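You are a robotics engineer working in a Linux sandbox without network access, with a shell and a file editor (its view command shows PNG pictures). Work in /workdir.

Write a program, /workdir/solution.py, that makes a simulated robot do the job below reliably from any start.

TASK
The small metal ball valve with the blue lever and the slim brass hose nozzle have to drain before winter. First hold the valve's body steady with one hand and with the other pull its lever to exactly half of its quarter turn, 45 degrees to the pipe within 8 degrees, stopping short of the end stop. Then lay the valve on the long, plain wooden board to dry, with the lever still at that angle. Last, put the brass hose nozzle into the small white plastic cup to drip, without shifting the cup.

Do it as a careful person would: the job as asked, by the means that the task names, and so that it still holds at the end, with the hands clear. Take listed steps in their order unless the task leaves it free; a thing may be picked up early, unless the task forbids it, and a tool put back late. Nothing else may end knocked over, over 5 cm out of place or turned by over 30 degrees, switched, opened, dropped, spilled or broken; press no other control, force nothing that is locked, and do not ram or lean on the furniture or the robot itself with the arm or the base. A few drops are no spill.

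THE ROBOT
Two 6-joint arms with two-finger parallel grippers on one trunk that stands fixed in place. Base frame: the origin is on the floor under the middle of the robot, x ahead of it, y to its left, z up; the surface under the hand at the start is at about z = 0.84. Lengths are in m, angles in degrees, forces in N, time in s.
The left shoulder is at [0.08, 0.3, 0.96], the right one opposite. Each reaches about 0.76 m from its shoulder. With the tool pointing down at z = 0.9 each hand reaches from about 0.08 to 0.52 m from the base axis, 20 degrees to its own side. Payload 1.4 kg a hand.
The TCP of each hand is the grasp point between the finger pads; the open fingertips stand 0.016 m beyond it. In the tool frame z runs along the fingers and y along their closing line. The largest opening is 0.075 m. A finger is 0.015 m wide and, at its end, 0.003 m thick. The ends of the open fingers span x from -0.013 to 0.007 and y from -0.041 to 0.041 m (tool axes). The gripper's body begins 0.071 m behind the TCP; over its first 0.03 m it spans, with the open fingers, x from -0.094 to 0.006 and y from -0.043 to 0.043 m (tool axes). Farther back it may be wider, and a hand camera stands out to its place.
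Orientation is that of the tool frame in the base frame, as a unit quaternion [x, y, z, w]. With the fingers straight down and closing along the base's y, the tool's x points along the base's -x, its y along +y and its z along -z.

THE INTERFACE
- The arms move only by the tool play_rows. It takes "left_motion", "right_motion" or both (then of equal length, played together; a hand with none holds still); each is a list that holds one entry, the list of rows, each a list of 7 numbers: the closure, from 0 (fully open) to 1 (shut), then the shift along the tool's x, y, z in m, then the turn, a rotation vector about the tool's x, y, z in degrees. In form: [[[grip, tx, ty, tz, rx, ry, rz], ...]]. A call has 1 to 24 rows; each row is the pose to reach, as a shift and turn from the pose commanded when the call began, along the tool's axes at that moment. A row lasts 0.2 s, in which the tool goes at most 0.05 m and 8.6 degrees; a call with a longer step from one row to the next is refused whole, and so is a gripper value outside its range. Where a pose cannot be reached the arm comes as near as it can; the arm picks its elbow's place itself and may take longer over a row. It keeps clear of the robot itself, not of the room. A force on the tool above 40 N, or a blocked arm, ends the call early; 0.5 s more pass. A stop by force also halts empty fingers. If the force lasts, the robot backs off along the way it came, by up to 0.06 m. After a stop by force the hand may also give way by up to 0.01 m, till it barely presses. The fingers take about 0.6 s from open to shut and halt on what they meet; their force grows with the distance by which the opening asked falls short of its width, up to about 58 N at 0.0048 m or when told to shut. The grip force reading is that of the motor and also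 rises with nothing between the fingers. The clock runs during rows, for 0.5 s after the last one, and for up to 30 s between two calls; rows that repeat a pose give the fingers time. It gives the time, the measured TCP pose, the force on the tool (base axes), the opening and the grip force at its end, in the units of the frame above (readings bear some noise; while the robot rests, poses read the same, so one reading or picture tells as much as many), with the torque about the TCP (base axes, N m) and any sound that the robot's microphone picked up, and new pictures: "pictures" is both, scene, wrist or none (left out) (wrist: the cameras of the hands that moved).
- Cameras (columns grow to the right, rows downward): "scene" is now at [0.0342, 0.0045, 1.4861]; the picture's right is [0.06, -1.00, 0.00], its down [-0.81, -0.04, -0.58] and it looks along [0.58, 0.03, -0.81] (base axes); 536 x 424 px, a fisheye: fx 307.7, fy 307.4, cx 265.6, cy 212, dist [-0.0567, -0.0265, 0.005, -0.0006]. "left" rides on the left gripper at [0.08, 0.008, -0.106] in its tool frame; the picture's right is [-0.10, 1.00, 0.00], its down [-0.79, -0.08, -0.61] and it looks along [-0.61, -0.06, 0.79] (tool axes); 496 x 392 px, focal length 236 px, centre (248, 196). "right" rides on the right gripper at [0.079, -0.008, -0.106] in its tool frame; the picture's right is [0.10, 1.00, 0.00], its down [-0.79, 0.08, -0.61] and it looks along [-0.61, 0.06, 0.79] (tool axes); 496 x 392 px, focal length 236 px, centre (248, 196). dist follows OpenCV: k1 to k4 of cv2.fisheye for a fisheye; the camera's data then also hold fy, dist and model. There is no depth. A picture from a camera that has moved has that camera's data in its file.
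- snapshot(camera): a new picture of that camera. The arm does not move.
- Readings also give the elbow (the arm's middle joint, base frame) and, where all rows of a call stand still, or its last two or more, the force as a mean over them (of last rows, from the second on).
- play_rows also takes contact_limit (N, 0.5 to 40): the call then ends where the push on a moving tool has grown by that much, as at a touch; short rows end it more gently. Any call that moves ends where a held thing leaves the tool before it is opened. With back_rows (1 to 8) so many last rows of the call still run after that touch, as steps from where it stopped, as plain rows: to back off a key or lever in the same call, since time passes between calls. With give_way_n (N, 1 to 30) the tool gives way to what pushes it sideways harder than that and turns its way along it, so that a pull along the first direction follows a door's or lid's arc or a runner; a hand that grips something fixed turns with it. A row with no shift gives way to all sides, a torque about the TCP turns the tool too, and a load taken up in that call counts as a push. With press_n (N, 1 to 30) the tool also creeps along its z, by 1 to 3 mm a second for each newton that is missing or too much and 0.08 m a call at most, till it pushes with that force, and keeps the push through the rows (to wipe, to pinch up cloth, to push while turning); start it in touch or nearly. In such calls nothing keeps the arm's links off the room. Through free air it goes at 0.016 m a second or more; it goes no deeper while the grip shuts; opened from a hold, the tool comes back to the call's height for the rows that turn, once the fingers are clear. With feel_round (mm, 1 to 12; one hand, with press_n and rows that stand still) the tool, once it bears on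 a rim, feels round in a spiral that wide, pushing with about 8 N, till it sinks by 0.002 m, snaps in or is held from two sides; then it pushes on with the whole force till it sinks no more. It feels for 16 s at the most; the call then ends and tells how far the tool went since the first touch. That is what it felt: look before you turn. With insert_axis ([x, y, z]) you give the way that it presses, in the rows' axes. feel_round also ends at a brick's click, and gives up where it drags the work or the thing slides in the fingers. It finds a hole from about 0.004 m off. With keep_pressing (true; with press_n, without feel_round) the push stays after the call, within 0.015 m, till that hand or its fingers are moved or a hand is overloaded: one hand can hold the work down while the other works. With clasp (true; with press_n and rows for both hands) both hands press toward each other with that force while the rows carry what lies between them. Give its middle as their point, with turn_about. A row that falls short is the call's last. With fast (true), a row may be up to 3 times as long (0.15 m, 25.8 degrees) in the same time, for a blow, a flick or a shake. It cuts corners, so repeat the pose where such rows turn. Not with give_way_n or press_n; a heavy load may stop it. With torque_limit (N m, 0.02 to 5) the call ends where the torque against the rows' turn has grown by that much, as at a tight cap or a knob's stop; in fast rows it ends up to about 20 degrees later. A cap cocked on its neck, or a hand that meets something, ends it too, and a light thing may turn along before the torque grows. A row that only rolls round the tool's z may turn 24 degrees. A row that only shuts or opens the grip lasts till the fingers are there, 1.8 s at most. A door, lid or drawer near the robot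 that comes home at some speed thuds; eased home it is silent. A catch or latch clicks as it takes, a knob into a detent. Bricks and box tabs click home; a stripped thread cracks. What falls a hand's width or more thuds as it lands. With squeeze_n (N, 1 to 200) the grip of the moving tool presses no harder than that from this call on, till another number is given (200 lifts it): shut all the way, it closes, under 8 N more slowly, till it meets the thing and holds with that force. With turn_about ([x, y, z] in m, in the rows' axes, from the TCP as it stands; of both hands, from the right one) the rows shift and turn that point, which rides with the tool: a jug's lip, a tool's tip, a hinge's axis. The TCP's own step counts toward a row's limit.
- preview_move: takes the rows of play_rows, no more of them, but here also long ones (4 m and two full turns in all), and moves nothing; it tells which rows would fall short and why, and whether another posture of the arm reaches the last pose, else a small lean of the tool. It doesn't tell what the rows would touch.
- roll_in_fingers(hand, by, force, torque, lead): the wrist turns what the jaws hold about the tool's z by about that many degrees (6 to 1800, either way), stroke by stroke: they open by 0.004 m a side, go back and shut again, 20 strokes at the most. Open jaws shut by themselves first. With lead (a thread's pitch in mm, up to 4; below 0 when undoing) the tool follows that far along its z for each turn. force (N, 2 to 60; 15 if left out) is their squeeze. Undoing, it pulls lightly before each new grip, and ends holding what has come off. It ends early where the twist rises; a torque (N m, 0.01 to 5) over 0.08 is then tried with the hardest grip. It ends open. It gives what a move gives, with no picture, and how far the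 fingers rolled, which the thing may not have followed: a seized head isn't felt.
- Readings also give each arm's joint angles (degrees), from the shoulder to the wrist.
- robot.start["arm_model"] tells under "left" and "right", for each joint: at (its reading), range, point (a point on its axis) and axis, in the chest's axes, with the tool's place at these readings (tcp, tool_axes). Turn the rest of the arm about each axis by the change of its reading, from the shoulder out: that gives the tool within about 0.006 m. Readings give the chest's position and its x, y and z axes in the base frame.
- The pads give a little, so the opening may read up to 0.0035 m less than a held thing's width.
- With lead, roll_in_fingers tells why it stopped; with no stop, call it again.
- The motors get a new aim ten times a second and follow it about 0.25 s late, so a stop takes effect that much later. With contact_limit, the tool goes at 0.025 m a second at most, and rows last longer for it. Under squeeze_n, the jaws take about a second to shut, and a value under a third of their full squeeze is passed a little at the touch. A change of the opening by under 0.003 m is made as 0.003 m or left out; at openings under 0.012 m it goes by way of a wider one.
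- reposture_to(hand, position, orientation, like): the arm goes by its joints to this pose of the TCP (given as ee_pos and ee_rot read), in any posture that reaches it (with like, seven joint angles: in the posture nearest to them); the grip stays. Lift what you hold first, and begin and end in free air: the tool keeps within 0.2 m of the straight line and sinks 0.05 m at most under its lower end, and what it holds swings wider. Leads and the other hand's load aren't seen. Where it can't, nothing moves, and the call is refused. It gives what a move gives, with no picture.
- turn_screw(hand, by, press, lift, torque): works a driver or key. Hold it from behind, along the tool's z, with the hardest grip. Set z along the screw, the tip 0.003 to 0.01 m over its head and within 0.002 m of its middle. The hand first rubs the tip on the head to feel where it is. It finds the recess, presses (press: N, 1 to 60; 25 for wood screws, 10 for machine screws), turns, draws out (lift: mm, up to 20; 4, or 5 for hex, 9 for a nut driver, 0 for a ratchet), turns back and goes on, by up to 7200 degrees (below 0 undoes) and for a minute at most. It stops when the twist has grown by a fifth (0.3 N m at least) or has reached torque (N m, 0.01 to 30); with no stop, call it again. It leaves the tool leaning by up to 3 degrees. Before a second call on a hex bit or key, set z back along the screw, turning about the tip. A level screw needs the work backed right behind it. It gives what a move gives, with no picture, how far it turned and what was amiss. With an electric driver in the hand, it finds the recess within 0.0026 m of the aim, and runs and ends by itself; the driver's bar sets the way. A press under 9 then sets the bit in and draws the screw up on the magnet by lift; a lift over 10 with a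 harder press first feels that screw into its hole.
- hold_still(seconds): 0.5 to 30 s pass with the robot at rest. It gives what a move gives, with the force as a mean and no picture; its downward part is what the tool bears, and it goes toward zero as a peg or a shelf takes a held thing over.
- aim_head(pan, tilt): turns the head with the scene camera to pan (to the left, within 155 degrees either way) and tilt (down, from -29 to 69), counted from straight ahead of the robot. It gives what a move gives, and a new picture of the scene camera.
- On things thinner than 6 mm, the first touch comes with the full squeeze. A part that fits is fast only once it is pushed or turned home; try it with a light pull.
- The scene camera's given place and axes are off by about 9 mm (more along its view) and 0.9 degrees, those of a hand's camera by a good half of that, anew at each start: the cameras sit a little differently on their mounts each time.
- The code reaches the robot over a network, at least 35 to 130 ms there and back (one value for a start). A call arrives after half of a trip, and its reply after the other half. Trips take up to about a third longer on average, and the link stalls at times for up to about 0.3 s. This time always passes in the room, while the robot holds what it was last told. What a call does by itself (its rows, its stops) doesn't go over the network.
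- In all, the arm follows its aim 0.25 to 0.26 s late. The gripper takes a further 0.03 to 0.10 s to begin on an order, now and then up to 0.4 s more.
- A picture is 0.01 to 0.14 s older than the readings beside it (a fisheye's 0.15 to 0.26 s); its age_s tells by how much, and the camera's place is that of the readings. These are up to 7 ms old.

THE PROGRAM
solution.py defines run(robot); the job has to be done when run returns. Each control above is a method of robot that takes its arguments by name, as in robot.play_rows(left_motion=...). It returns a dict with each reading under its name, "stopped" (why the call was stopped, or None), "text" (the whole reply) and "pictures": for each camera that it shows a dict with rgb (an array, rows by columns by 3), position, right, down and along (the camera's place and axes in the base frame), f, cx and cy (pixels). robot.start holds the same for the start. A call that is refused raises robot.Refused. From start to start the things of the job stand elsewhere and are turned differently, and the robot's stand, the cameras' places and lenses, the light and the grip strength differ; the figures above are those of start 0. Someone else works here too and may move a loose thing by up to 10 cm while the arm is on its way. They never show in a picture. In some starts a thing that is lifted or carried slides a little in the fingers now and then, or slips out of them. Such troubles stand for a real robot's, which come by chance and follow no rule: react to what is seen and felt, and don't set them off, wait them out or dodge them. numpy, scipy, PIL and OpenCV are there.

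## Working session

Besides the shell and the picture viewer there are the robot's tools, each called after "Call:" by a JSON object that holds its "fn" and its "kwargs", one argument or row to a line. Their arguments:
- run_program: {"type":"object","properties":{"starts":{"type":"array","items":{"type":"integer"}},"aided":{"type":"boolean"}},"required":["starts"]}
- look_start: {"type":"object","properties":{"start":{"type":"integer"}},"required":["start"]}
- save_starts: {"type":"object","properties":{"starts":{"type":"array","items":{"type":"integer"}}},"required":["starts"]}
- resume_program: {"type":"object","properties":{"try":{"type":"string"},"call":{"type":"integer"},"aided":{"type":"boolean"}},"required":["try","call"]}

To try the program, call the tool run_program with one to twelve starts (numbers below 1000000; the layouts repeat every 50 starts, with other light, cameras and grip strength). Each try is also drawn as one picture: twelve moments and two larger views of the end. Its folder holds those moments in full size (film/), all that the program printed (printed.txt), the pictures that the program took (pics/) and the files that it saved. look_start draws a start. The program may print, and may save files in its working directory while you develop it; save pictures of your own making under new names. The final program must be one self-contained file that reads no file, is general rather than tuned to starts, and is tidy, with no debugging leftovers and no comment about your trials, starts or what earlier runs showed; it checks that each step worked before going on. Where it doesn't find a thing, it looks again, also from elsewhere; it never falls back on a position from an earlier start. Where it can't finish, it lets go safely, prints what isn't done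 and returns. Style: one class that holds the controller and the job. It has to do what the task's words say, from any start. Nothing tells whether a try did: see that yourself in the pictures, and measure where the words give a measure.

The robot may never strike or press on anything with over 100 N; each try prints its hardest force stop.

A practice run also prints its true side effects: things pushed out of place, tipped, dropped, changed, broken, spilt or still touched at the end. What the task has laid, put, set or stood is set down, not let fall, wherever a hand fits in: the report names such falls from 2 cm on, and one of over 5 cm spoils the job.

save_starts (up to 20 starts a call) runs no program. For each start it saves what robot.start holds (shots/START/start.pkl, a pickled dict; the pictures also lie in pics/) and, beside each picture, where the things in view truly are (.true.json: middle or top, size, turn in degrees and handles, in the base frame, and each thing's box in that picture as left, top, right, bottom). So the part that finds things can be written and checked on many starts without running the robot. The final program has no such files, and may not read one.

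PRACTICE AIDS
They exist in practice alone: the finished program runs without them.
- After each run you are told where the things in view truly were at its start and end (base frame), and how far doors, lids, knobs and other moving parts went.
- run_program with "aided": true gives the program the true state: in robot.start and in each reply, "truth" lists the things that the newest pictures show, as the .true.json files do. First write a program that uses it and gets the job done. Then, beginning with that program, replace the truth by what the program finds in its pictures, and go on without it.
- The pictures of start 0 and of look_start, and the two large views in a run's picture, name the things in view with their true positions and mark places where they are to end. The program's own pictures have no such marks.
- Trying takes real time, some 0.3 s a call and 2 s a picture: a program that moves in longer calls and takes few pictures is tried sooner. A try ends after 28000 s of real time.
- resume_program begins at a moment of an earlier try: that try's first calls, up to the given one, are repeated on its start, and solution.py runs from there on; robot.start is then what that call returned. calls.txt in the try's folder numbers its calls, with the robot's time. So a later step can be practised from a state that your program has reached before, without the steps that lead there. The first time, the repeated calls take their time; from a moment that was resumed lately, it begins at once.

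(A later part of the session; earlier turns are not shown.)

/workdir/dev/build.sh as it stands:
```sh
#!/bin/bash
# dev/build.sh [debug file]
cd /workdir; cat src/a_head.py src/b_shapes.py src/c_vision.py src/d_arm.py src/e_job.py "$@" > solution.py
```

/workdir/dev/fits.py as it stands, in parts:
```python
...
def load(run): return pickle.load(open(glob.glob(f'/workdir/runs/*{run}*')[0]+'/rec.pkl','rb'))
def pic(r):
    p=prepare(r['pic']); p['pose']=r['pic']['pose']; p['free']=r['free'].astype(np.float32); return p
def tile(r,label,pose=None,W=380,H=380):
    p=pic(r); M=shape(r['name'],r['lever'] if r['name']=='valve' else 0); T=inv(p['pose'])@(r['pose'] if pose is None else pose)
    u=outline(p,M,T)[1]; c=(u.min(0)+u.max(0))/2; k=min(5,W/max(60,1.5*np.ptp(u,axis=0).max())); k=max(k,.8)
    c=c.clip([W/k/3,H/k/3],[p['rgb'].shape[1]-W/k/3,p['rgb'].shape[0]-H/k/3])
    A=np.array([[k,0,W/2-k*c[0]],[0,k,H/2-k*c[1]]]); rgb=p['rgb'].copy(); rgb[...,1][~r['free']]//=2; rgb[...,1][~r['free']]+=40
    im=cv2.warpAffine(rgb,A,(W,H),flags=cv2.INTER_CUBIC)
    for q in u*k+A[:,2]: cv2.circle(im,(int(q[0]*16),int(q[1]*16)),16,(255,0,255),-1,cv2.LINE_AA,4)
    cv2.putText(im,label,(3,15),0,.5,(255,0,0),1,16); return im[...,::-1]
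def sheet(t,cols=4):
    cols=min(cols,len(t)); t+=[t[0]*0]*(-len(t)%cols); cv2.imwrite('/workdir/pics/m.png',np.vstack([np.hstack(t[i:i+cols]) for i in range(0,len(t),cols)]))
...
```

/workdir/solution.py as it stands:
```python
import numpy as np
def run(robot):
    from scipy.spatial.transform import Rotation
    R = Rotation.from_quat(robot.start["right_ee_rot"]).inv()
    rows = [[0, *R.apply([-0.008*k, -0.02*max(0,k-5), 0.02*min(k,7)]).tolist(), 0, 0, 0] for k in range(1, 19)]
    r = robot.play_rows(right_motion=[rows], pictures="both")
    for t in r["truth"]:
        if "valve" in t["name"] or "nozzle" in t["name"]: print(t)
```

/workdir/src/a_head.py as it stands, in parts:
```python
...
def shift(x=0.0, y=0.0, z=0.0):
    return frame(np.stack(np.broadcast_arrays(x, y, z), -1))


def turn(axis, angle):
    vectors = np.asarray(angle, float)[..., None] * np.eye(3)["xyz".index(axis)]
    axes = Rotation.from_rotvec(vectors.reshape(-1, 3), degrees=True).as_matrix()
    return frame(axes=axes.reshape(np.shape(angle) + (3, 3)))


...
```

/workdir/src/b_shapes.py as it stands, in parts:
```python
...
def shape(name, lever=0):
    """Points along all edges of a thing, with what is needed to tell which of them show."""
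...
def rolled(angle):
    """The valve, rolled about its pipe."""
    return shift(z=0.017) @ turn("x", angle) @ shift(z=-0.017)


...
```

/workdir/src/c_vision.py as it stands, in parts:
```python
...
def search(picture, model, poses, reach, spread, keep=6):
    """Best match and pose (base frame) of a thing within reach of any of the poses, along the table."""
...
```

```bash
        moves = np.stack([puts, shift(z=0.05) @ puts, puts @ shift(z=-0.05)], 1)
        room = np.min([distance_to(name, pose, spots[:, :3, 3]) for name, pose in self.things.items()], 0)
        cost = self.burden(load.hand, moves, 0.045, skip=(load.name,)) + ground[index] + 2 * strain(room / 0.08)
        cost += 2 * norm(puts[:, :3, 3] - self.pose(load.hand)[:3, 3], axis=1)
        best = (np.inf, None)
        for k in np.argsort(cost)[:900]:
            if cost[k] < best[0]:
                best = min(best, (cost[k] + self.choose_grasp(load.name, spots[k]).cost, k))
        return spots[best[1]]

    def choose_posture(self):
        """Pose in which the right hand holds the valve so that the left can work the lever."""
        left = np.array([*(turn("z", -angle) @ PINCH for angle in (-5, 25, 58)),
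                         PINCH @ shift(z=-0.07), turn("z", -LEVER_GOAL) @ PINCH @ shift(z=-0.06)])
        random = np.random.default_rng(0)
        low, high = np.array([0.42, -0.15, 0.88, 50, -35, -180]), np.array([0.56, 0.12, 1.05, 130, 35, 180])
        draws = random.uniform(low, high, (4000, 6))
        for narrowing in (0.1, 0.05, 0.03, 0.015, 0):
            poses = frame(draws[:, :3], Rotation.from_euler("ZYX", draws[:, 3:], degrees=True).as_matrix())
            right = poses @ inv(self.load.hold)
            room = np.min([norm(draws[:, :2] - self.things[name][:2, 3], axis=1) for name in ("nozzle", "cup")], 0)
            cost = (self.burden("right", np.stack([right, shift(z=0.03) @ right], 1), self.width("right"))
                    + self.burden("left", shift(z=-0.015) @ poses[:, None] @ left, 0.04)
                    + strain(room / 0.15) + 4 * draws[:, 2] - 3 * draws[:, 0])
            draws = np.repeat(draws[np.argsort(cost)[:10]], 40, axis=0)
            draws = (draws + narrowing * (high - low) * random.normal(size=draws.shape)).clip(low, high)
        return poses[cost.argmin()]

    def choose_rest(self):
        """Pose for the valve on the board's middle line that leaves room to fetch the nozzle."""
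        options, yaw = [], np.arange(0, 360, 10)
        for along in (0, -0.03, 0.03, -0.05, 0.05):
            rests = self.things["board"] @ shift(along, 0, BOARD_TOP - TABLE) @ turn("z", yaw) @ self.load.rest
            puts = rests @ inv(self.load.hold)
            moves = np.stack([puts, shift(z=0.06) @ puts, puts @ shift(z=-0.05)], 1)
            cost = self.burden("right", moves, 0.045, skip=("board",)) + 0.3 * np.sin(np.radians(yaw)) ** 2
            self.things["valve"] = rests[cost.argmin()]
            self.entry_costs.clear()
            later = self.choose_grasp("nozzle", self.things["nozzle"]).cost
            options.append((cost.min() + later + 6 * abs(along), self.things.pop("valve")))
        return min(options, key=lambda option: option[0])[1]

    # ------------------------------------------------------------ taking and setting down

    def check_hold(self):
        """Measures how the load sits in the fingers."""
        load = self.load
        picture = self.look(load.hand, load.name)
        spread = (0.003, 0.003, 0.006, 3, 3, 8) if load.name == "nozzle" else LOOSE
        load.hold = inv(picture["tool"]) @ self.sight(picture, load.name, picture["tool"] @ load.hold, 0.008, spread)

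    def nudge(self, path):
        """Turns the valve on the table by pushing one of its ends with the shut fingers."""
        self.closure["right"] = 1.0
        self.travel("right", shift(z=0.06) @ self.things["valve"] @ path[0])
        valve = self.sight(self.look("right"), "valve", self.things["valve"], 0.03)
        self.settle("right", valve @ path[0], 0.004)
        valve = self.sight(self.look("right"), "valve", valve)
        self.settle("right", valve @ path[0], 0.003)
        self.glide("right", valve @ path[1], step=0.004)
        self.glide("right", shift(z=0.01) @ valve @ path[0])
        self.glide("right", shift(z=0.06) @ self.pose("right"))

    def take(self, grasp):
        """Closes in on a thing by sight, grips it and lifts it."""
        name, hand, seen = grasp.name, grasp.hand, self.things[grasp.name]
        self.closure[hand] = 1 - grasp.opening / WIDEST
        self.travel(hand, shift(z=0.015) @ seen @ grasp.pose @ shift(z=-0.055))
        for back in (0.025, 0, 0):
            seen = self.sight(self.look(hand), name, seen, 0.025)
            self.things[name] = self.grounded(name, seen)
            self.settle(hand, seen @ grasp.pose @ shift(z=-back), 0.003)
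        self.grip(hand, 0)
        if not 0.011 < self.width(hand) < 0.031:
            raise RuntimeError(f"the fingers missed the {name}")
        self.load, grasp.origin, grasp.width = grasp, self.pose(hand), self.width(hand)
        del self.things[name]
        self.glide(hand, shift(z=0.05) @ self.pose(hand), step=0.008)
        self.check_hold()

    def pick(self, name):
        """Takes a thing up, or only turns it where that makes for a much better grasp."""
        grasp = self.choose_grasp(name, self.things[name])
        self.closure[grasp.hand] = 0.0
        self.view(grasp.hand, name, bearing((self.things[name] @ grasp.pose)[:3, 2]))
        grasp = self.choose_grasp(name, self.things[name])
        if name == "valve" and grasp.cost > DETOUR + 1.5 and self.things[name][2, 2] > 0.5:
            cost, path = self.choose_nudge()
            if cost < grasp.cost:
                return self.nudge(path)
        if grasp.cost > HOPELESS:
            raise RuntimeError(f"the {name} is out of reach")
        self.park("left" if grasp.hand == "right" else "right")
        self.take(grasp)

    def fetch(self, name):
        """Gets a thing into a grasp that suits the job, setting it down on the way if need be."""
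        for _ in range(5):
            if not self.load:
                self.pick(name)
            if self.load and self.load.direct:
                return
            if self.load:
                spot = self.choose_spot()
                self.carry(spot)
                self.set_down(spot)
            self.survey(name)
        raise RuntimeError(f"no good grasp of the {name} was found")

    def carry(self, rest):
        """Brings the load 4 cm above a pose."""
        self.travel(self.load.hand, shift(z=0.045) @ rest @ inv(self.load.hold))
        self.check_hold()
        self.settle(self.load.hand, shift(z=0.04) @ rest @ inv(self.load.hold), 0.005)

    def set_down(self, rest):
        load = self.load
        self.lower(rest @ inv(load.hold))
        self.things[load.name] = self.pose(load.hand) @ load.hold
        self.let_go(load.hand, 0.024)

    def let_go(self, hand, wider, back=0.05):
        if self.holds(hand):
            self.load = None
        self.grip(hand, self.width(hand) + wider)
        self.glide(hand, shift(z=0.03) @ self.pose(hand) @ shift(z=-back), step=0.01)

    def recover(self, keep):
        """After a mishap: frees the hands, except (with keep) one that still holds its load well."""
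        self.reading = self.robot.hold_still(seconds=0.5)
        if self.load and self.width(self.load.hand) < 0.005:
            self.load = None
        if self.load:
            keep = keep and self.width(self.load.hand) > self.load.width - 0.003
            self.load.width = self.width(self.load.hand)
        for hand in SIDE:
            if not self.holds(hand):
                if self.pose(hand)[2, 3] < 1.0:
                    self.let_go(hand, max(0, 0.04 - self.width(hand)))
                self.park(hand)
        if self.load and not keep:
            hand, origin = self.load.hand, self.load.origin
            if norm((self.pose(hand) - origin)[:2, 3]) > 0.03:
                self.travel(hand, shift(z=0.05) @ origin)
            self.lower(origin)
            self.let_go(hand, 0.024)

    # ------------------------------------------------------------ the lever

    def read_lever(self, valve):
        """Views the valve from its front end and measures the lever. Returns the valve's pose."""
        self.settle("left", valve @ PINCH @ shift(z=-0.055), 0.006)
        picture = self.look("left", "valve")
        pose = inv(picture["pose"]) @ self.sight(picture, "valve", valve, 0.03)
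        self.lever = LEVER_GOAL
        for span, step in ((51, 6), (6, 2), (2, 1)):
            angles = range(self.lever - span, self.lever + span + 1, step)
            fits = [refine(picture, shape("valve", angle), pose, pose, TIGHT, (3, 2, 1.2)) for angle in angles]
            best = np.argmax([match(picture, shape("valve", angle), fit)[0] for angle, fit in zip(angles, fits)])
            pose, self.lever = fits[best], angles[best]
        return picture["pose"] @ pose

    def pull_lever(self, valve, lift, slack):
        """Pinches the lever, swings it about the stem to the goal, and lets go of it."""
        pinch = turn("z", -self.lever) @ shift(z=lift) @ PINCH
        self.settle("left", valve @ pinch @ shift(z=-0.055), 0.006)
        for back in (0.025, 0):
            self.settle("left", valve @ pinch @ shift(z=-back))
            valve = self.sight(self.look("left", "valve"), "valve", valve)
        self.settle("left", valve @ pinch)
        self.grip("left", 0)
        if 0.011 < self.width("left") < 0.017:
            way = LEVER_GOAL - self.lever
            end = way + slack * np.sign(way)
            angles = np.r_[np.linspace(0, end, int(abs(end) / 3) + 2)[1:], end, np.linspace(end, way, 3)]
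            self.play("left", valve @ turn("z", -angles) @ inv(valve) @ self.pose("left"))
            self.lever = LEVER_GOAL
        self.grip("left", 0.034)
        self.glide("left", self.pose("left") @ shift(z=-0.055))
        return valve

    def set_lever(self):
        valve = self.choose_posture()
        self.travel("right", valve @ inv(self.load.hold))
        self.settle("right", valve @ inv(self.load.hold), 0.006)
        self.closure["left"] = 1 - 0.04 / WIDEST
        self.travel("left", valve @ PINCH @ shift(z=-0.1))
        valve, slack = self.read_lever(valve), 3
        for lift in (0, 0.003, -0.003, 0.005, -0.005):
            wanted = LEVER_GOAL - self.lever
            if abs(wanted) <= 3:
                break
            valve = self.read_lever(self.pull_lever(valve, lift, slack))
            slack = np.clip(slack + (LEVER_GOAL - self.lever) * np.sign(wanted), 1, slack + 5)
        if abs(self.lever - LEVER_GOAL) > 5:
            raise RuntimeError("the lever does not come to its angle")
        self.glide("left", self.pose("left") @ shift(z=-0.04))
        self.park("left")

    # ------------------------------------------------------------ the steps

    def lay_valve(self):
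        rest = self.choose_rest()
        self.carry(rest)
        self.confirm("board")
        self.set_down(rest)
        seen = self.sight(self.look("right"), "valve", self.things["valve"], 0.03, least=0.22)
        self.things["valve"] = self.grounded("valve", seen)
        if self.things["valve"][2, 3] < TABLE + 0.015:
            raise RuntimeError("the valve is not on the board")

    def drain_valve(self):
        self.survey("board", "valve", "nozzle", "cup")
        self.fetch("valve")
        self.set_lever()
        self.lay_valve()

    def stand_nozzle(self):
        hand = self.load.hand
        self.view(hand, "cup", bearing(self.choose_entry(hand, self.load.hold)[1][:3, 2]))
        self.check_hold()
        cup = frame(self.things["cup"][:3, 3])
        _, above, inside = self.choose_entry(hand, self.load.hold)
        self.travel(hand, shift(z=0.01) @ cup @ above)
        self.confirm("cup")
        for goal in (above, shift(z=0.04) @ inside):
            self.settle(hand, cup @ goal, 0.004)
            with suppress(RuntimeError):  # little of the cup shows from here
                seen = self.sight(self.look(hand), "cup", cup, 0.012, (0.006, 0.006, 0.01, 3, 3, 1))
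                cup = frame(apply(seen, [0, 0, 0.06])) @ shift(z=-0.06)
            if (self.pose(hand) - cup @ goal)[2, 3] > 0.025:
                raise RuntimeError("the nozzle does not go into the cup")
        self.lower(cup @ inside)
        self.things["nozzle"] = self.pose(hand) @ self.load.hold
        self.let_go(hand, 0.014, back=0)

    def drain_nozzle(self):
        if not self.load and self.nozzle_in_cup():
            return
        self.survey("nozzle", "cup")
        self.fetch("nozzle")
        self.stand_nozzle()
        if not self.nozzle_in_cup():
            raise RuntimeError("the nozzle is not in the cup")

    def attempt(self, step):
        """Tries a step until it works. Returns what went wrong if it never does."""
        for number in range(8):
            try:
                return step()
            except (RuntimeError, self.robot.Refused) as error:
                trouble = error
            self.mishaps += 1
            for _ in range(3):
                with suppress(RuntimeError, self.robot.Refused):
                    self.recover(keep=number % 2 == 0)
                    break
        return trouble

    def run(self):
        steps = {"checking the cameras": self.calibrate,
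                 "setting the lever and laying the valve on the board": self.drain_valve,
                 "putting the nozzle into the cup": self.drain_nozzle}
        for number, step in enumerate(steps.values()):
            trouble = self.attempt(step)
            if trouble:
                print(f"Not done: {'; '.join(list(steps)[number:])} ({trouble}).")
                return
        print("Done.")


def run(robot):
    Job(robot).run()
EOF
python3 - <<'EOF'
p='/workdir/src/d_arm.py'; s=open(p).read()
i=s.index('def find_fingertips')
s=s[:i]+'''def camera_offset(picture, camera):
    """How far a hand's camera sits from its given place, judged by the dark tips of the open fingers.

    None where they do not stand out against a bright ground.
    """
    across = []
    for u, v in project(picture, apply(inv(camera), FINGERTIPS)).round().astype(int):
        patch = picture["lab"][v - 22:v + 45, u - 40:u + 41, 0]
        ground = np.median(patch[:10])
        patch = cv2.resize(patch, None, fx=4, fy=4, interpolation=cv2.INTER_CUBIC)
        dark, _ = ndimage.label(patch < ground / 2 + 7.5)
        rows, columns = np.nonzero(dark == np.bincount(dark[-8:].ravel(), minlength=2)[1:].argmax() + 1)
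        if ground < 55 or not len(rows) or rows.min() < 8:
            return None
        apex = columns[rows < rows.min() + 8].mean() + 0.5
        ray = camera[:3, :3] @ [apex / 4 + u - 40 - picture["cx"], rows.min() / 4 + v - 22 - picture["cy"], picture["f"]]
        across.append(np.eye(3) - np.outer(ray, ray) / (ray @ ray))
    place = np.linalg.solve(sum(across), sum(a @ tip for a, tip in zip(across, FINGERTIPS)))
    offset = place - camera[:3, 3]
    return offset if norm(offset) < 0.02 and norm(across[0] @ (FINGERTIPS[0] - place)) < 0.0015 else None
'''
open(p,'w').write(s)

p='/workdir/dev/dbg.py'; s=open(p).read()
s=s.replace("    if isinstance(x, dict): return '{}'","    if isinstance(x, dict): return '{}'\n    if isinstance(x, SimpleNamespace): return '<%s %s c%.2f o%d %s %s>' % (x.name, x.hand, x.cost, x.opening * 1000, 'D' if x.direct else '-', _s(x.pose))")
s=s.replace("_p('mount', np.round(self.mount_error[a[0]] * 1000, 1))","_p('mount', *[np.round(m * 1000, 1) for m in self.mount_error.values()])")
s=s.replace("_s(inv(self.held[a[0]][1])))","_s(inv(self.load.hold)), self.width(self.load.hand))")
s=s.replace("'survey view pick nudge set_down lower set_lever pull_lever lay_valve drain_valve drain_nozzle put_nozzle recover'","'survey view pick take nudge set_down lower set_lever pull_lever lay_valve drain_valve drain_nozzle stand_nozzle recover confirm nozzle_in_cup'")
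s=s.replace("if name == 'play_rows' and _depth[0] and _TRACE[0]:\n                h = 'left' if 'left_motion' in k else 'right'; _p('.', np.round(np.array(r[h + '_ee_pos']) * 1000, 1).tolist(), r[h + '_wrist_force'], r[h + '_moment'])",
 "if name == 'play_rows' and _depth[0] and _TRACE[0]:\n                h = 'left' if 'left_motion' in k else 'right'; _p('.', np.round(np.array(r[h + '_ee_pos']) * 1000, 1).tolist())")
s=s.replace("lever=_JOB[0].lever if _JOB else 0,","lever=_JOB[0].lever if _JOB else 0, where=list(_STACK),")
s=s.replace("_LOG = open","_STACK = []; _LOG = open")
s=s.replace("        try: r = f(self, *a, **k)\n        except Exception as e:\n            _p('! %s: %r' % (name, e)); raise\n        finally:\n","        _STACK.append(name)\n        try: r = f(self, *a, **k)\n        except Exception as e:\n            if not getattr(e, '_told', 0): _p('! %s: %r' % ('/'.join(_STACK), e)); e._told = 1\n            raise\n        finally:\n            _STACK.pop()\n")
open(p,'w').write(s)

p='/workdir/dev/p1.py'
open(p,'w').write('''import sys,time; sys.path.insert(0,'/workdir')
from truth import *
for f in ('a_head','b_shapes','c_vision','d_arm','e_job'): exec(open(f'/workdir/src/{f}.py').read())
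N={'valve':'ball valve','nozzle':'hose nozzle','cup':'mixing cup','board':'oak shelf board'}
class R: pass
def job(s):
    r=R(); r.start=start(s); j=Job(r); th=truth(s)
    j.things={k:shift(*th[n]['centre'][:2],.84)@turn('z',th[n]['yaw'] if k in('valve','board') else 0) for k,n in N.items()}
    j.overview=prepare(r.start['pictures']['scene']); j.reading=dict(r.start); return j
def desc(j,o):
    g=j.things[o.name]@o.pose; z=g[:3,2]
    return f"{o.cost:.1f} {o.hand[0]} {'D' if o.direct else '-'} h{bearing(z):.0f} t{np.degrees(np.arccos(-z[2])):.0f} o{o.opening*1000:.0f} cl{j.clearance(o.hand,g,o.opening,(o.name,))*1000:.0f}"
def hold(j,o):
    j.reading[o.hand+'_ee_pos']=(j.things[o.name]@o.pose)[:3,3]; j.reading[o.hand+'_gripper_width']=.025; j.load=o; del j.things[o.name]
def plan(j,name):
    out=''
    for k in range(4):
        o=j.choose_grasp(name,j.things[name]); out+=desc(j,o); hold(j,o)
        if o.direct: break
        sp=j.choose_spot(); j.things[name]=j.grounded(name,sp); j.load=None; out+=f" >{sp[0,3]:.2f},{sp[1,3]:.2f}> "
    if name=='valve' and o.direct:
        H=j.choose_posture(); out+=f" H{H[:3,3].round(2).tolist()}{Rotation.from_matrix(H[:3,:3]).as_euler('ZYX',degrees=True).round().astype(int).tolist()}".replace(', ',',')
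        j.things['valve']=j.choose_rest(); j.entry_costs.clear()
    elif o.direct: out+=f" e{j.choose_entry(o.hand,o.hold)[0]:.1f}"
    j.load=None
    return out
if __name__=='__main__':
  for s in map(int,sys.argv[1:]):
    j=job(s); t0=time.time(); out=f'{s:2d} '+plan(j,'valve')+' | '; keep=dict(j.things); out+=plan(j,'nozzle')+f' {time.time()-t0:.0f}s'
    t0=time.time(); j.things=keep; j.things['nozzle']=keep['nozzle']@turn('z',s*77)@fallen('nozzle',0)[0]
    print(out,'\\n     lying:',plan(j,'nozzle'),f'{time.time()-t0:.0f}s',flush=True)
''')
EOF
python3 dev/p1.py 0 3 9 16 21 40
```

```text
 0 3.1 r - h81 t40 o75 cl24 >0.40,-0.30> 0.2 r D h-90 t28 o75 cl24 H[0.46,-0.05,0.9][95,-10,-61] | 0.0 l D h0 t50 o75 cl23 e0.0 18s 
     lying: 4.8 l - h0 t35 o46 cl20 >0.39,0.16> 1.7 r D h110 t20 o46 cl15 e0.9 1s
 3 0.0 r D h2 t40 o75 cl24 H[0.56,0.01,0.94][123,-9,-77] | 0.0 l D h-70 t50 o75 cl29 e0.0 1s 
     lying: 2.4 l D h51 t20 o46 cl6 e0.9 0s
 9 0.0 r D h94 t40 o75 cl24 H[0.53,-0.07,0.94][109,-8,-81] | 0.0 l D h-70 t50 o75 cl28 e0.0 1s 
     lying: 11.3 l - h-27 t30 o46 cl-2 >0.38,-0.04> 3.4 r - h10 t5 o46 cl21 >0.41,-0.19> 0.8 l D h-110 t35 o46 cl15 e0.0 2s
16 3.0 r - h-3 t36 o75 cl24 >0.45,-0.21> 0.1 r D h100 t32 o75 cl24 H[0.5,0.0,0.92][94,-13,-69] | 0.4 l D h-30 t55 o75 cl13 e0.0 11s 
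     lying: 15.3 l - h-28 t45 o46 cl-3 >0.48,-0.21> 1.3 r D h-40 t35 o46 cl14 e0.4 0s
21 0.2 r D h-19 t44 o75 cl21 H[0.53,0.0,0.93][99,-8,-69] | 0.0 l D h-40 t50 o75 cl30 e0.0 1s 
     lying: 5.2 l - h-3 t40 o46 cl21 >0.51,-0.09> 3.3 r - h-40 t5 o46 cl21 >0.39,-0.13> 0.5 l D h-110 t30 o46 cl19 e0.1 6s
40 3.0 r - h58 t40 o75 cl24 >0.45,-0.21> 0.1 r D h100 t32 o75 cl24 H[0.56,0.05,0.92][123,-15,-81] | 3.1 r - h20 t60 o75 cl25 >0.65,-0.00> 0.2 l D h-60 t60 o75 cl23 e0.0 16s 
     lying: 11.4 r - h20 t50 o46 cl4 >0.49,-0.08> 0.5 l D h20 t30 o46 cl19 e0.1 2s
```

```bash
cd /workdir && dev/build.sh dev/dbg.py && python3 -c "import ast;ast.parse(open('solution.py').read())" && python3 -m pyflakes solution.py 2>/dev/null | head
```

```text
(no output)
```

Call:
{"fn": "run_program", "kwargs": {
  "starts": [9,3],
  "aided": true
}}

```text
start 9: the program ran to its end; ended at 276 s after 146 calls; force stops 0; side effects: none; picture: runs/019_start9/film.png
truly, at the start (base frame, m): ball valve middle [0.495, -0.063, 0.862], turned 94.0 degrees; ball valve lever middle [0.494, -0.048, 0.888], turned to 0.0 degrees (shut 90.0, open 0.0); oak shelf board middle [0.454, 0.144, 0.85], turned 105.0 degrees; hose nozzle middle [0.591, 0.06, 0.882], turned -106.0 degrees; mixing cup middle [0.637, 0.173, 0.873], turned 108.0 degrees; chore list middle [0.585, -0.28, 0.84], its own corners [[0.634, -0.206, 0.84], [0.524, -0.215, 0.84], [0.536, -0.355, 0.84], [0.646, -0.345, 0.84]], 100% lying open; trailer hubcap middle [0.49, -0.55, 0.853], turned -90.0 degrees; wheel cloth middle [0.727, -0.447, 0.843], its own corners [[0.796, -0.522, 0.844], [0.799, -0.383, 0.843], [0.661, -0.375, 0.845], [0.658, -0.514, 0.843]], 100% lying open; tin of paste wax middle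 [0.78, -0.26, 0.853], turned 90.0 degrees; waxing brush middle [0.77, 0.161, 0.882], turned 90.0 degrees; sanding block middle [0.79, -0.1, 0.855], turned 90.0 degrees
truly, at the end (base frame, m): ball valve middle [0.456, 0.157, 0.882], turned 88.0 degrees; ball valve lever middle [0.467, 0.167, 0.908], turned to 46.2 degrees (shut 90.0, open 0.0); oak shelf board middle [0.454, 0.144, 0.85], turned 105.0 degrees; hose nozzle middle [0.649, 0.17, 0.887], turned -118.0 degrees; mixing cup middle [0.641, 0.172, 0.873], turned 107.0 degrees; trailer hubcap middle [0.49, -0.55, 0.853], turned -90.0 degrees; chore list middle [0.585, -0.28, 0.84], its own corners [[0.634, -0.206, 0.84], [0.524, -0.215, 0.84], [0.536, -0.355, 0.84], [0.646, -0.345, 0.84]], 100% lying open; wheel cloth middle [0.727, -0.447, 0.843], its own corners [[0.796, -0.522, 0.844], [0.799, -0.383, 0.843], [0.661, -0.375, 0.845], [0.658, -0.514, 0.843]], 100% lying open
truly, parts that move: ball valve lever turns from 90 (shut) to 0 (open) degrees: 0 at the start, 0 to 46.3 on the way, 46.2 at the end
Done.

start 3: the program ran to its end; ended at 223 s after 125 calls; force stops 0; side effects: none; picture: runs/019_start3/film.png
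truly, at the start (base frame, m): ball valve middle [0.552, -0.052, 0.862], turned 2.0 degrees; ball valve lever middle [0.567, -0.051, 0.888], turned to 0.0 degrees (shut 90.0, open 0.0); oak shelf board middle [0.4, 0.153, 0.85], turned 74.0 degrees; hose nozzle middle [0.51, 0.132, 0.882], turned -180.0 degrees; mixing cup middle [0.569, 0.242, 0.873], turned 83.0 degrees; chore list middle [0.535, -0.23, 0.84], its own corners [[0.584, -0.156, 0.84], [0.474, -0.165, 0.84], [0.486, -0.305, 0.84], [0.596, -0.295, 0.84]], 100% lying open; trailer hubcap middle [0.44, -0.5, 0.853], turned -90.0 degrees; wheel cloth middle [0.677, -0.397, 0.843], its own corners [[0.746, -0.472, 0.844], [0.749, -0.333, 0.843], [0.611, -0.325, 0.845], [0.608, -0.464, 0.843]], 100% lying open; waxing brush middle [0.681, 0.157, 0.882], turned 90.0 degrees; tin of paste wax middle [0.73, -0.21, 0.853], turned 90.0 degrees; sanding block middle [0.74, -0.05, 0.855], turned 90.0 degrees; spray bottle middle [0.75, -0.55, 0.975], turned -70.0 degrees; spray bottle trigger middle [0.737, -0.516, 1.065], turned to -0.0 degrees (shut 0.0, open 20.0)
truly, at the end (base frame, m): ball valve middle [0.436, 0.151, 0.876], turned 39.0 degrees; ball valve lever middle [0.46, 0.139, 0.862], turned to 44.2 degrees (shut 90.0, open 0.0); oak shelf board middle [0.4, 0.153, 0.85], turned 74.0 degrees; hose nozzle middle [0.51, 0.132, 0.882], turned -180.0 degrees; mixing cup middle [0.569, 0.242, 0.873], turned 83.0 degrees; trailer hubcap middle [0.44, -0.5, 0.853], turned -90.0 degrees; chore list middle [0.535, -0.23, 0.84], its own corners [[0.584, -0.156, 0.84], [0.474, -0.165, 0.84], [0.486, -0.305, 0.84], [0.596, -0.295, 0.84]], 100% lying open; wheel cloth middle [0.677, -0.397, 0.843], its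 own corners [[0.746, -0.472, 0.844], [0.749, -0.333, 0.843], [0.611, -0.325, 0.845], [0.608, -0.464, 0.843]], 100% lying open; spray bottle trigger middle [0.737, -0.516, 1.065], turned to -0.0 degrees (shut 0.0, open 20.0); waxing brush middle [0.681, 0.157, 0.882], turned 90.0 degrees
truly, parts that move: ball valve lever turns from 90 (shut) to 0 (open) degrees: 0 at the start, 0 to 44.6 on the way, 44.2 at the end; spray bottle trigger turns from 0 (shut) to 20 (open) degrees: -0 at the start, -0 to -0 on the way, -0 at the end
Not done: setting the lever and laying the valve on the board; putting the nozzle into the cup (the valve is not in sight).
```

```bash
cd /workdir; awk '/> lay_valve/{f=1} f' runs/019_start3/log.txt | grep -v "valve lever" | cut -c1-150 | head -70
```

```text
  > lay_valve t=75 #45
    = choose_rest [401 147 860|74 0 0]
       TRUE ball valve ([0.411, 0.147, 1.015], 81.0, 6)
       TRUE ball valve ([0.392, 0.146, 0.918], 79.0, 7)
    travel r [393 118 927|-105 40 178] miss [-8, -5, -4] clear 41 #47
       TRUE ball valve ([0.391, 0.146, 0.917], 79.0, 7)
    fit13 valve 0.53 [393 137 898|75 8 -2] d [0, -3, -3]
    hold [-28 0 22|-180 46 178] 0.0258
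       TRUE ball valve ([0.398, 0.152, 0.907], 78.0, 2)
       TRUE ball valve ([0.398, 0.153, 0.923], 78.0, 3)
    settle r [394 121 922|-106 46 178] miss [-1, 0, 2] clear 42 #50
    > confirm board t=85 #50
      fit14 board 0.70 [402 147 840|74 0 0] d [1, 0, 0]
      fit15 board 0.70 [402 147 840|74 0 0] d [-28, -13, 0]
    > set_down [401 147 860|74 0 0] t=85 #51
      > lower [394 121 882|-106 46 178] t=85 #51
        . [395.1, 121.9, 916.9]
           TRUE ball valve ([0.4, 0.155, 0.917], 78.0, 5)
        . [393.3, 119.4, 904.5]
           TRUE ball valve ([0.399, 0.152, 0.904], 78.0, 3)
        . [392.5, 120.7, 901.8]
           TRUE ball valve ([0.4, 0.152, 0.901], 78.0, 3)
        . [396.6, 122.9, 902.0]
           TRUE ball valve ([0.403, 0.154, 0.902], 78.0, 4)
         TRUE ball valve ([0.436, 0.151, 0.876], 39.0, 98)
      grip r 0.0496
    fit16 valve 0.21 [429 181 891|75 -1 -1] d [24, 31, 11]
    ! drain_valve/lay_valve: RuntimeError('the valve is not where it was')
> recover t=96 #58
  grip r 0.0496
  travel r [330 -360 1030|180 10 180] miss [6, -2, 2] clear 174 #62
> drain_valve t=105 #62
  > survey board valve nozzle cup t=105 #62
    fit17 board 0.51 [402 147 840|74 0 0] d [-28, -13, 0]
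    fit18 valve 0.11 [551 -151 862|170 0 -107] d [39, -7, 0]
    fit19 nozzle 0.57 [511 128 840|0 0 0] d [1, -32, 0]
    fit20 cup 0.70 [570 237 841|1 0 0] d [-20, -3, 1]
    ! drain_valve/survey: RuntimeError('the valve is not in sight')
> recover t=120 #70
> drain_valve t=121 #71
  > survey board valve nozzle cup t=121 #71
    fit21 board 0.51 [401 148 840|74 0 0] d [-29, -12, 0]
    fit22 valve 0.16 [525 -209 851|15 0 70] d [20, 16, 0]
    fit23 nozzle 0.60 [712 -108 856|-93 82 -180] d [-36, 14, 0]
    fit24 cup 0.74 [568 236 841|1 0 0] d [-22, -4, 1]
    ! drain_valve/survey: RuntimeError('the valve is not in sight')
> recover t=137 #79
> drain_valve t=138 #80
  > survey board valve nozzle cup t=138 #80
    fit25 board 0.50 [401 147 839|74 0 0] d [-29, -13, -1]
    fit26 valve 0.16 [524 -202 851|-14 0 70] d [10, 22, 0]
    fit27 nozzle 0.61 [511 128 840|0 0 0] d [1, -32, 0]
    fit28 cup 0.73 [568 236 841|1 0 0] d [-22, -4, 1]
    ! drain_valve/survey: RuntimeError('the valve is not in sight')
> recover t=154 #88
> drain_valve t=155 #89
  > survey board valve nozzle cup t=155 #89
    fit29 board 0.50 [401 148 839|74 0 0] d [-29, -12, -1]
    fit30 valve 0.20 [520 -234 851|3 0 70] d [11, -10, 0]
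    fit31 nozzle 0.59 [510 128 840|0 0 0] d [0, -32, 0]
    fit32 cup 0.78 [568 236 841|1 0 0] d [-22, -3, 1]
    ! drain_valve/survey: RuntimeError('the valve is not in sight')
> recover t=171 #97
> drain_valve t=172 #98
  > survey board valve nozzle cup t=172 #98
    fit33 board 0.50 [401 148 839|74 0 0] d [-29, -12, -1]
    fit34 valve 0.17 [527 -144 851|-16 0 70] d [12, 0, 0]
    fit35 nozzle 0.60 [511 128 840|0 0 0] d [1, -32, 0]
    fit36 cup 0.78 [569 237 840|1 0 0] d [-21, -3, 0]
    ! drain_valve/survey: RuntimeError('the valve is not in sight')
```

```bash
cd /workdir && awk '/> stand_nozzle/{f=1} f' runs/019_start9/log.txt | grep -v "valve lever" | cut -c1-150 | head -70; grep -n "!" runs/019_start9/log.txt
```

```text
  > stand_nozzle t=251 #125
    > view left cup -30.000 t=251 #125
         TRUE hose nozzle ([0.563, 0.214, 0.952], -128.0, 11)
      travel l [573 206 985|150 36 180] miss [-1, 1, -8] clear 41 #126
      fit42 cup 0.41 [641 172 851|-1 -2 0] d [6, 1, 11]
    head_error [-0.018, -0.011, -0.0] [639 172 840|-1 0 0]
    fit43 nozzle 0.78 [556 214 916|-27 12 -1] d [-2, 1, -1]
    hold [3 0 63|176 47 179] 0.0159
       TRUE hose nozzle ([0.635, 0.178, 0.98], -121.0, 2)
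    travel l [642 171 999|158 47 179] miss [-2, 1, 10] clear 40 #129
    > confirm cup t=258 #129
      fit44 cup 0.62 [633 172 840|-1 0 0] d [-6, 0, 0]
      fit45 cup 0.62 [633 172 840|0 0 0] d [-36, 12, 0]
       TRUE hose nozzle ([0.638, 0.178, 0.967], -120.0, 1)
       TRUE hose nozzle ([0.637, 0.178, 0.961], -120.0, 1)
    settle l [642 171 989|158 47 179] miss [0, -1, -1] clear 20 #132
       TRUE hose nozzle ([0.637, 0.177, 0.961], -120.0, 1)
    fit46 cup 0.56 [641 166 849|0 -3 -1] d [0, -5, 9]
       TRUE hose nozzle ([0.636, 0.173, 0.923], -120.0, 1)
       TRUE hose nozzle ([0.636, 0.173, 0.922], -120.0, 1)
       TRUE hose nozzle ([0.636, 0.173, 0.927], -120.0, 1)
    settle l [641 166 959|158 47 179] miss [0, 0, -2] clear -11 #136
    fit47 cup 0.65 [639 167 850|0 -2 -1] d [-1, 1, 1]
    > lower [639 167 920|158 47 179] t=263 #137
      . [638.2, 166.9, 938.0]
         TRUE hose nozzle ([0.633, 0.173, 0.909], -120.0, 1)
      . [639.0, 167.1, 934.5]
         TRUE hose nozzle ([0.634, 0.173, 0.906], -120.0, 1)
      . [639.6, 166.6, 933.7]
         TRUE hose nozzle ([0.635, 0.173, 0.905], -120.0, 1)
      . [639.7, 167.5, 933.4]
         TRUE hose nozzle ([0.635, 0.174, 0.905], -120.0, 1)
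       TRUE hose nozzle ([0.649, 0.17, 0.887], -118.0, 0)
       TRUE mixing cup ([0.641, 0.172, 0.873], 107.0, 0)
    grip l 0.0297
  > nozzle_in_cup t=271 #143
    > survey cup t=271 #143
      travel l [330 360 1030|180 10 180] miss [5, -1, 5] clear 177 #144
      fit48 cup 0.49 [637 169 841|0 0 0] d [-33, 10, 1]
    board[454 141 840|104 0 0] cup[637 170 840|0 0 0] valve[456 147 860|89 0 0] nozzle[638 169 870|-19 -1 0]
  = nozzle_in_cup True
80:    ! drain_valve/lay_valve/check_hold: RuntimeError('the valve is not where it was')
110:    ! drain_valve/lay_valve/check_hold: RuntimeError('the valve is not where it was')
```

```bash
cd /workdir && python3 dev/fits.py 019_start3 16 23 27 && python3 - <<'EOF'
import sys; sys.path.insert(0,'/workdir/dev')
from fits import *
R=load('019_start3'); t=[tile(R[i],f"{i} {R[i]['score']:.2f}") for i in (16,23,27)]
t.append(tile(R[18],'true',pose=shift(.436,.147,.86)@turn('z',39)@rolled(98)))
R=load('019_start9')
t+=[tile(R[i],f"{i} {R[i]['score']:.2f}") for i in (42,46,47,48)]
t+=[tile(r,f"{i} {r['score']:.2f}") for i,r in enumerate(R) if 'check_hold' in r['where'] and r['name']=='valve'][:8]
sheet(t)
EOF
sed -n 66,82p runs/019_start9/log.txt | cut -c1-140
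```

```text
         TRUE ball valve ([0.535, -0.045, 0.937], 91.0, 79)
    = pull_lever [555 -48 942|92 -6 -78]
       TRUE ball valve ([0.535, -0.045, 0.937], 90.0, 79)
    settle l [465 28 968|-151 -8 -101] miss [0, 1, 0] clear 58 #42
    fit13 valve 0.66 [558 -46 940|93 -5 -78] d [3, 1, -1]
    lever 45
       TRUE ball valve ([0.535, -0.045, 0.936], 90.0, 78)
    travel l [330 360 1030|180 10 180] miss [-1, 1, -1] clear 171 #45
  > lay_valve t=81 #45
    = choose_rest [454 141 860|74 0 0]
       TRUE ball valve ([0.451, 0.14, 0.985], 73.0, 22)
       TRUE ball valve ([0.459, 0.147, 0.895], 73.0, 23)
    travel r [450 111 926|-103 39 180] miss [-2, -4, 1] clear 46 #47
    fit14 valve 0.25 [455 135 903|71 3 -3] d [3, 1, -3]
    ! drain_valve/lay_valve/check_hold: RuntimeError('the valve is not where it was')
> recover t=88 #48
> drain_valve t=90 #49
```

View /workdir/pics/m.png

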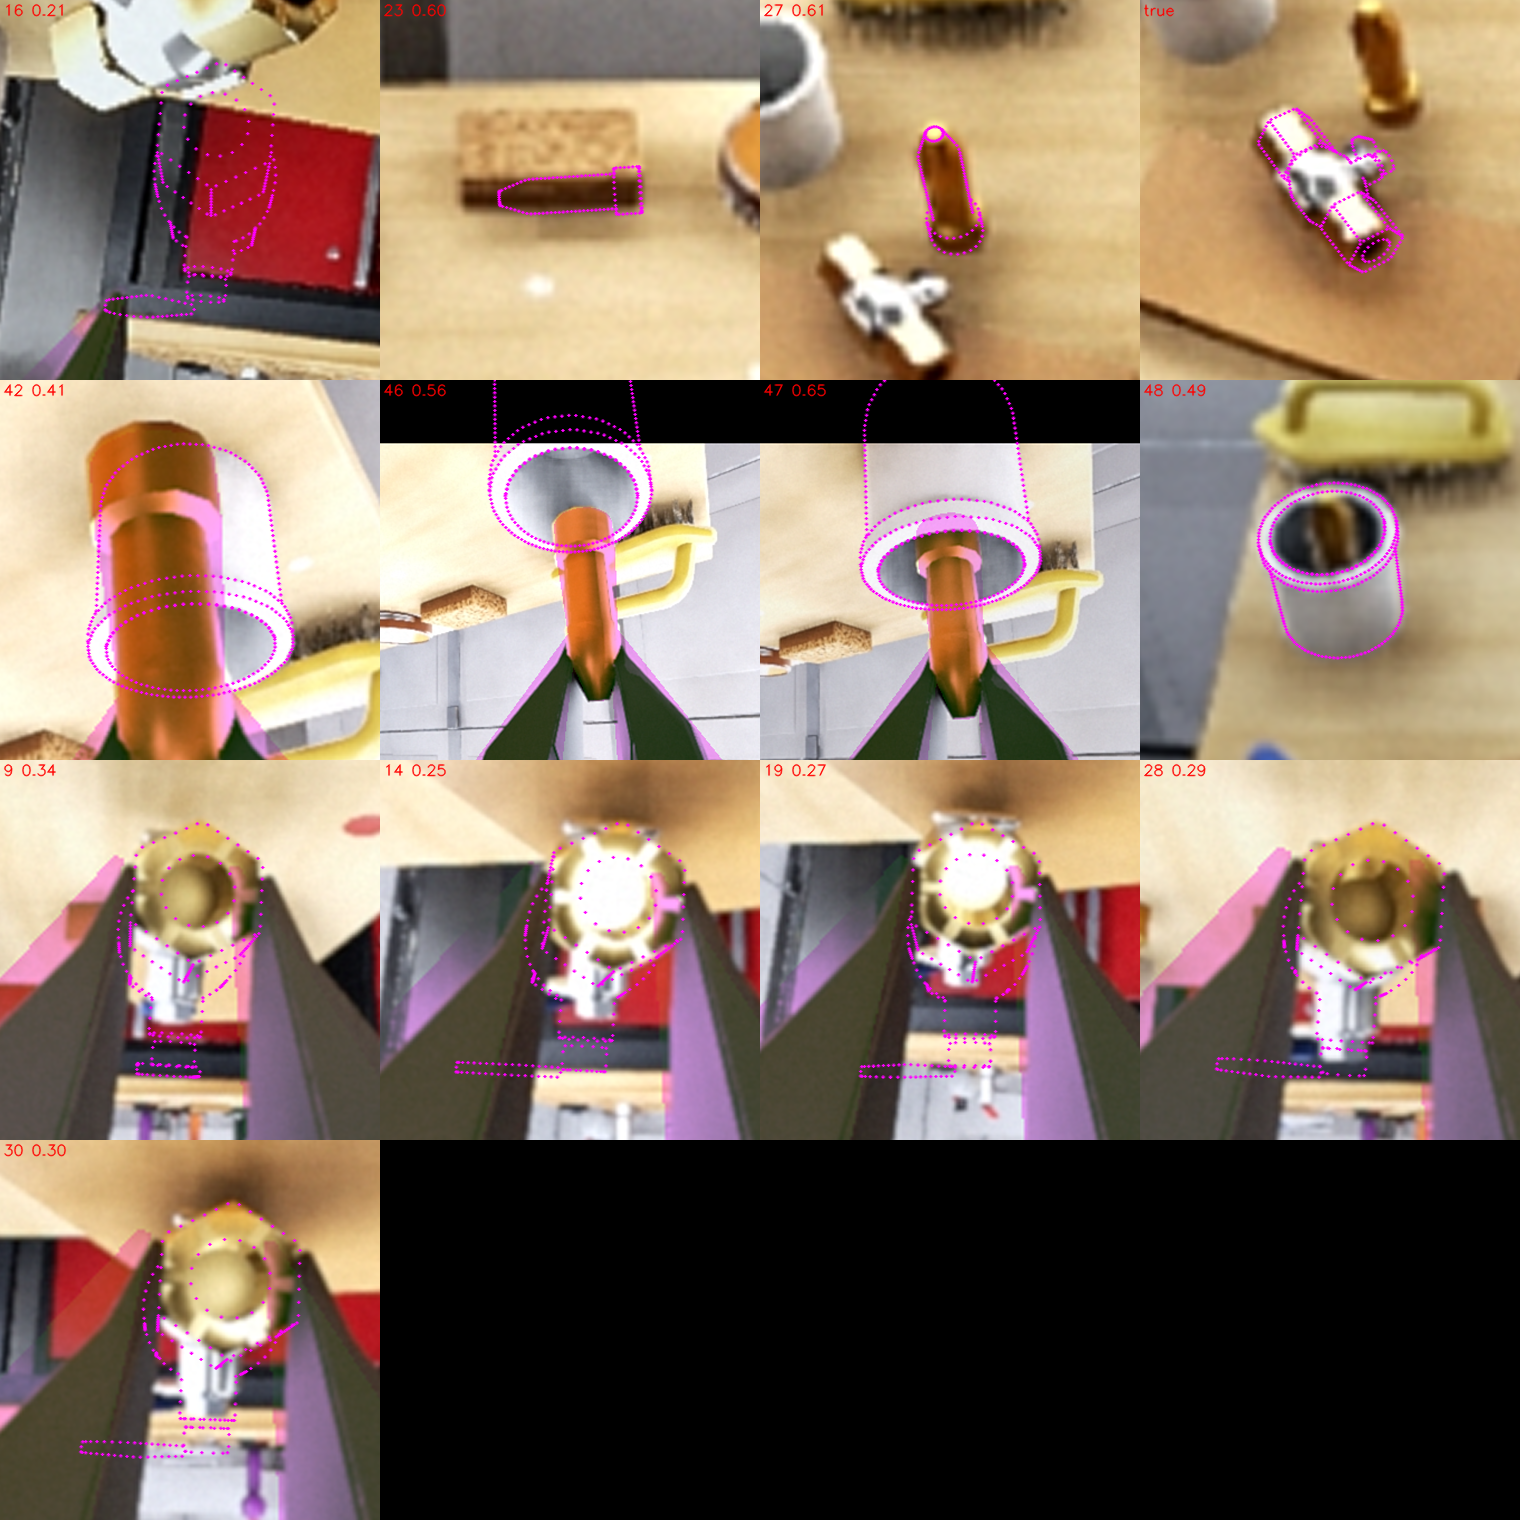

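```bash
cd /workdir && grep -v "valve lever" runs/019_start9/log.txt | awk '/> take/{f=1} f' | grep -E "TRUE ball|hold|grip|^ *> |!" | cut -c1-110 | awk '!/TRUE/ || (k=$NF)!=p {print} /TRUE/{p=$NF}' | head -60; python3 - <<'EOF'
import sys; sys.path.insert(0,'/workdir/dev')
from fits import *
R=load('019_start9')
print([(i,r['where'][-1] if r['where'] else '',round(r['score'],2)) for i,r in enumerate(R) if r['name']=='valve'])
EOF
```

```text
    > take <valve right c0.00 o75 D [-31 0 21|-180 40 -180]> t=25 #13
         TRUE ball valve ([0.494, -0.063, 0.862], 88.0, 0)
      grip r 0.0254
         TRUE ball valve ([0.488, -0.069, 0.884], 90.0, 17)
      hold [-30 -4 21|-178 39 180] 0.0254
  > set_lever t=40 #24
       TRUE ball valve ([0.537, -0.042, 0.939], 91.0, 76)
       TRUE ball valve ([0.535, -0.044, 0.939], 92.0, 78)
    > pull_lever [560 -47 947|91 -6 -80] 0 3 t=55 #30
      grip l 0.0138
         TRUE ball valve ([0.536, -0.045, 0.937], 91.0, 79)
      grip l 0.0335
       TRUE ball valve ([0.535, -0.045, 0.936], 90.0, 78)
  > lay_valve t=81 #45
       TRUE ball valve ([0.451, 0.14, 0.985], 73.0, 22)
       TRUE ball valve ([0.459, 0.147, 0.895], 73.0, 23)
    ! drain_valve/lay_valve/check_hold: RuntimeError('the valve is not where it was')
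> recover t=88 #48
> drain_valve t=90 #49
  > survey board valve nozzle cup t=90 #49
       TRUE ball valve ([0.493, -0.066, 0.915], 92.0, 26)
  > set_lever t=94 #52
       TRUE ball valve ([0.542, -0.04, 0.941], 83.0, 75)
       TRUE ball valve ([0.54, -0.044, 0.938], 84.0, 78)
       TRUE ball valve ([0.54, -0.044, 0.937], 84.0, 77)
  > lay_valve t=124 #59
       TRUE ball valve ([0.451, 0.138, 0.978], 74.0, 30)
       TRUE ball valve ([0.461, 0.149, 0.897], 74.0, 27)
       TRUE ball valve ([0.461, 0.149, 0.897], 74.0, 26)
    ! drain_valve/lay_valve/check_hold: RuntimeError('the valve is not where it was')
> recover t=132 #62
     TRUE ball valve ([0.491, -0.07, 0.88], 93.0, 31)
  > lower [496 -111 873|-81 37 -176] t=137 #64
       TRUE ball valve ([0.494, -0.061, 0.876], 93.0, 25)
       TRUE ball valve ([0.493, -0.064, 0.875], 93.0, 24)
     TRUE ball valve ([0.497, -0.076, 0.862], 90.0, 0)
  grip r 0.0494
> drain_valve t=144 #69
  > survey board valve nozzle cup t=144 #69
  > pick valve t=151 #72
    > view right valve 88.713 t=151 #72
    > take <valve right c0.00 o75 D [-31 0 21|-180 40 -180]> t=166 #74
      grip r 0.0257
         TRUE ball valve ([0.488, -0.08, 0.89], 86.0, 11)
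      hold [-33 -4 21|-176 45 -180] 0.0257
  > set_lever t=178 #86
       TRUE ball valve ([0.528, -0.047, 0.95], 105.0, 79)
       TRUE ball valve ([0.524, -0.05, 0.943], 105.0, 80)
  > lay_valve t=199 #93
       TRUE ball valve ([0.454, 0.145, 0.985], 84.0, 11)
       TRUE ball valve ([0.453, 0.144, 0.889], 84.0, 13)
    hold [-29 -4 20|-178 44 178] 0.0257
       TRUE ball valve ([0.46, 0.158, 0.923], 84.0, 10)
       TRUE ball valve ([0.454, 0.156, 0.896], 85.0, 13)
       TRUE ball valve ([0.455, 0.157, 0.898], 85.0, 12)
    > confirm board t=209 #99
    > set_down [454 141 860|84 0 0] t=209 #100
      > lower [456 112 880|-94 44 178] t=209 #100
           TRUE ball valve ([0.46, 0.163, 0.886], 85.0, 9)
           TRUE ball valve ([0.46, 0.163, 0.885], 85.0, 8)
[(1, 'survey', np.float64(0.5)), (4, 'view', np.float64(0.57)), (5, 'survey', np.float64(0.5)), (6, 'take', np.float64(0.59)), (7, 'take', np.float64(0.58)), (8, 'take', np.float64(0.61)), (9, 'check_hold', np.float64(0.34)), (10, 'read_lever', np.float64(0.53)), (11, 'pull_lever', np.float64(0.67)), (12, 'pull_lever', np.float64(0.63)), (13, 'read_lever', np.float64(0.66)), (14, 'check_hold', np.float64(0.25)), (18, 'read_lever', np.float64(0.4)), (19, 'check_hold', np.float64(0.27)), (21, 'survey', np.float64(0.49)), (24, 'view', np.float64(0.58)), (25, 'take', np.float64(0.58)), (26, 'take', np.float64(0.55)), (27, 'take', np.float64(0.52)), (28, 'check_hold', np.float64(0.29)), (29, 'read_lever', np.float64(0.55)), (30, 'check_hold', np.float64(0.3)), (33, 'lay_valve', np.float64(0.64))]
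```

```bash
cd /workdir && cat > dev/h1.py <<'EOF'
# held-valve pitch search, offline
import sys; sys.path.insert(0,'/workdir/dev')
from fits import *
import time
t=[]
for run,ids in (('019_start9',(9,14,19,28,30)),('019_start3',None),('016_start9',(8,17))):
    R=load(run)
    if ids is None: ids=[i for i,r in enumerate(R) if 'check_hold' in r['where'] and r['name']=='valve']
    for i in ids:
        r=R[i]; p=pic(r); T=p['tool']; H=inv(T)@r['poses'][1]; M=shape('valve',r['lever']); out=[]
        for a in (-10,0,10,20,30):
            g=[shift(z=z)@T@turn('y',-a)@H for z in (-.005,0,.005)]
            s,P=search(p,M,g,.008,(.004,.004,.004,5,5,5),keep=3); out.append((s,a,P))
        pit=lambda P: np.degrees(np.arcsin(-P[2,0]))
        print(run,i,'prior %.0f'%pit(T@H),' '.join('%.2f:%.0f'%(s,pit(P)) for s,a,P in out), np.round(inv(inv(T)@max(out,key=lambda o:o[0])[2])[:3,3]*1000))
        t.append(tile(r,f'{i}',pose=max(out,key=lambda o:o[0])[2]))
sheet(t,5)
EOF
python3 dev/h1.py
```

```text
019_start9 9 prior 4 0.40:17 0.35:4 0.29:-8 0.29:-8 0.24:-21 [-34.  -4.  24.]
019_start9 14 prior 0 0.30:8 0.27:5 0.26:-5 0.21:-15 0.18:-26 [-33.  -6.  23.]
019_start9 19 prior -0 0.32:10 0.29:-3 0.26:-5 0.21:-20 0.21:-31 [-32.  -6.  23.]
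019_start9 28 prior 3 0.36:11 0.32:-2 0.32:-3 0.24:-15 0.16:-29 [-36.  -5.  21.]
019_start9 30 prior 2 0.37:12 0.30:2 0.30:-2 0.24:-14 0.20:-28 [-34.  -5.  22.]
019_start3 8 prior 5 0.43:21 0.47:5 0.47:5 0.26:-10 0.25:-21 [-30.  -0.  22.]
019_start3 13 prior 1 0.52:8 0.53:7 0.28:-6 0.26:-16 0.24:-24 [-30.  -0.  22.]
016_start9 8 prior 3 0.39:9 0.39:8 0.35:-3 0.32:-10 0.20:-24 [-33.  -4.  20.]
016_start9 17 prior -0 0.30:7 0.36:4 0.20:-8 0.26:-8 0.17:-33 [-34.  -6.  20.]
```

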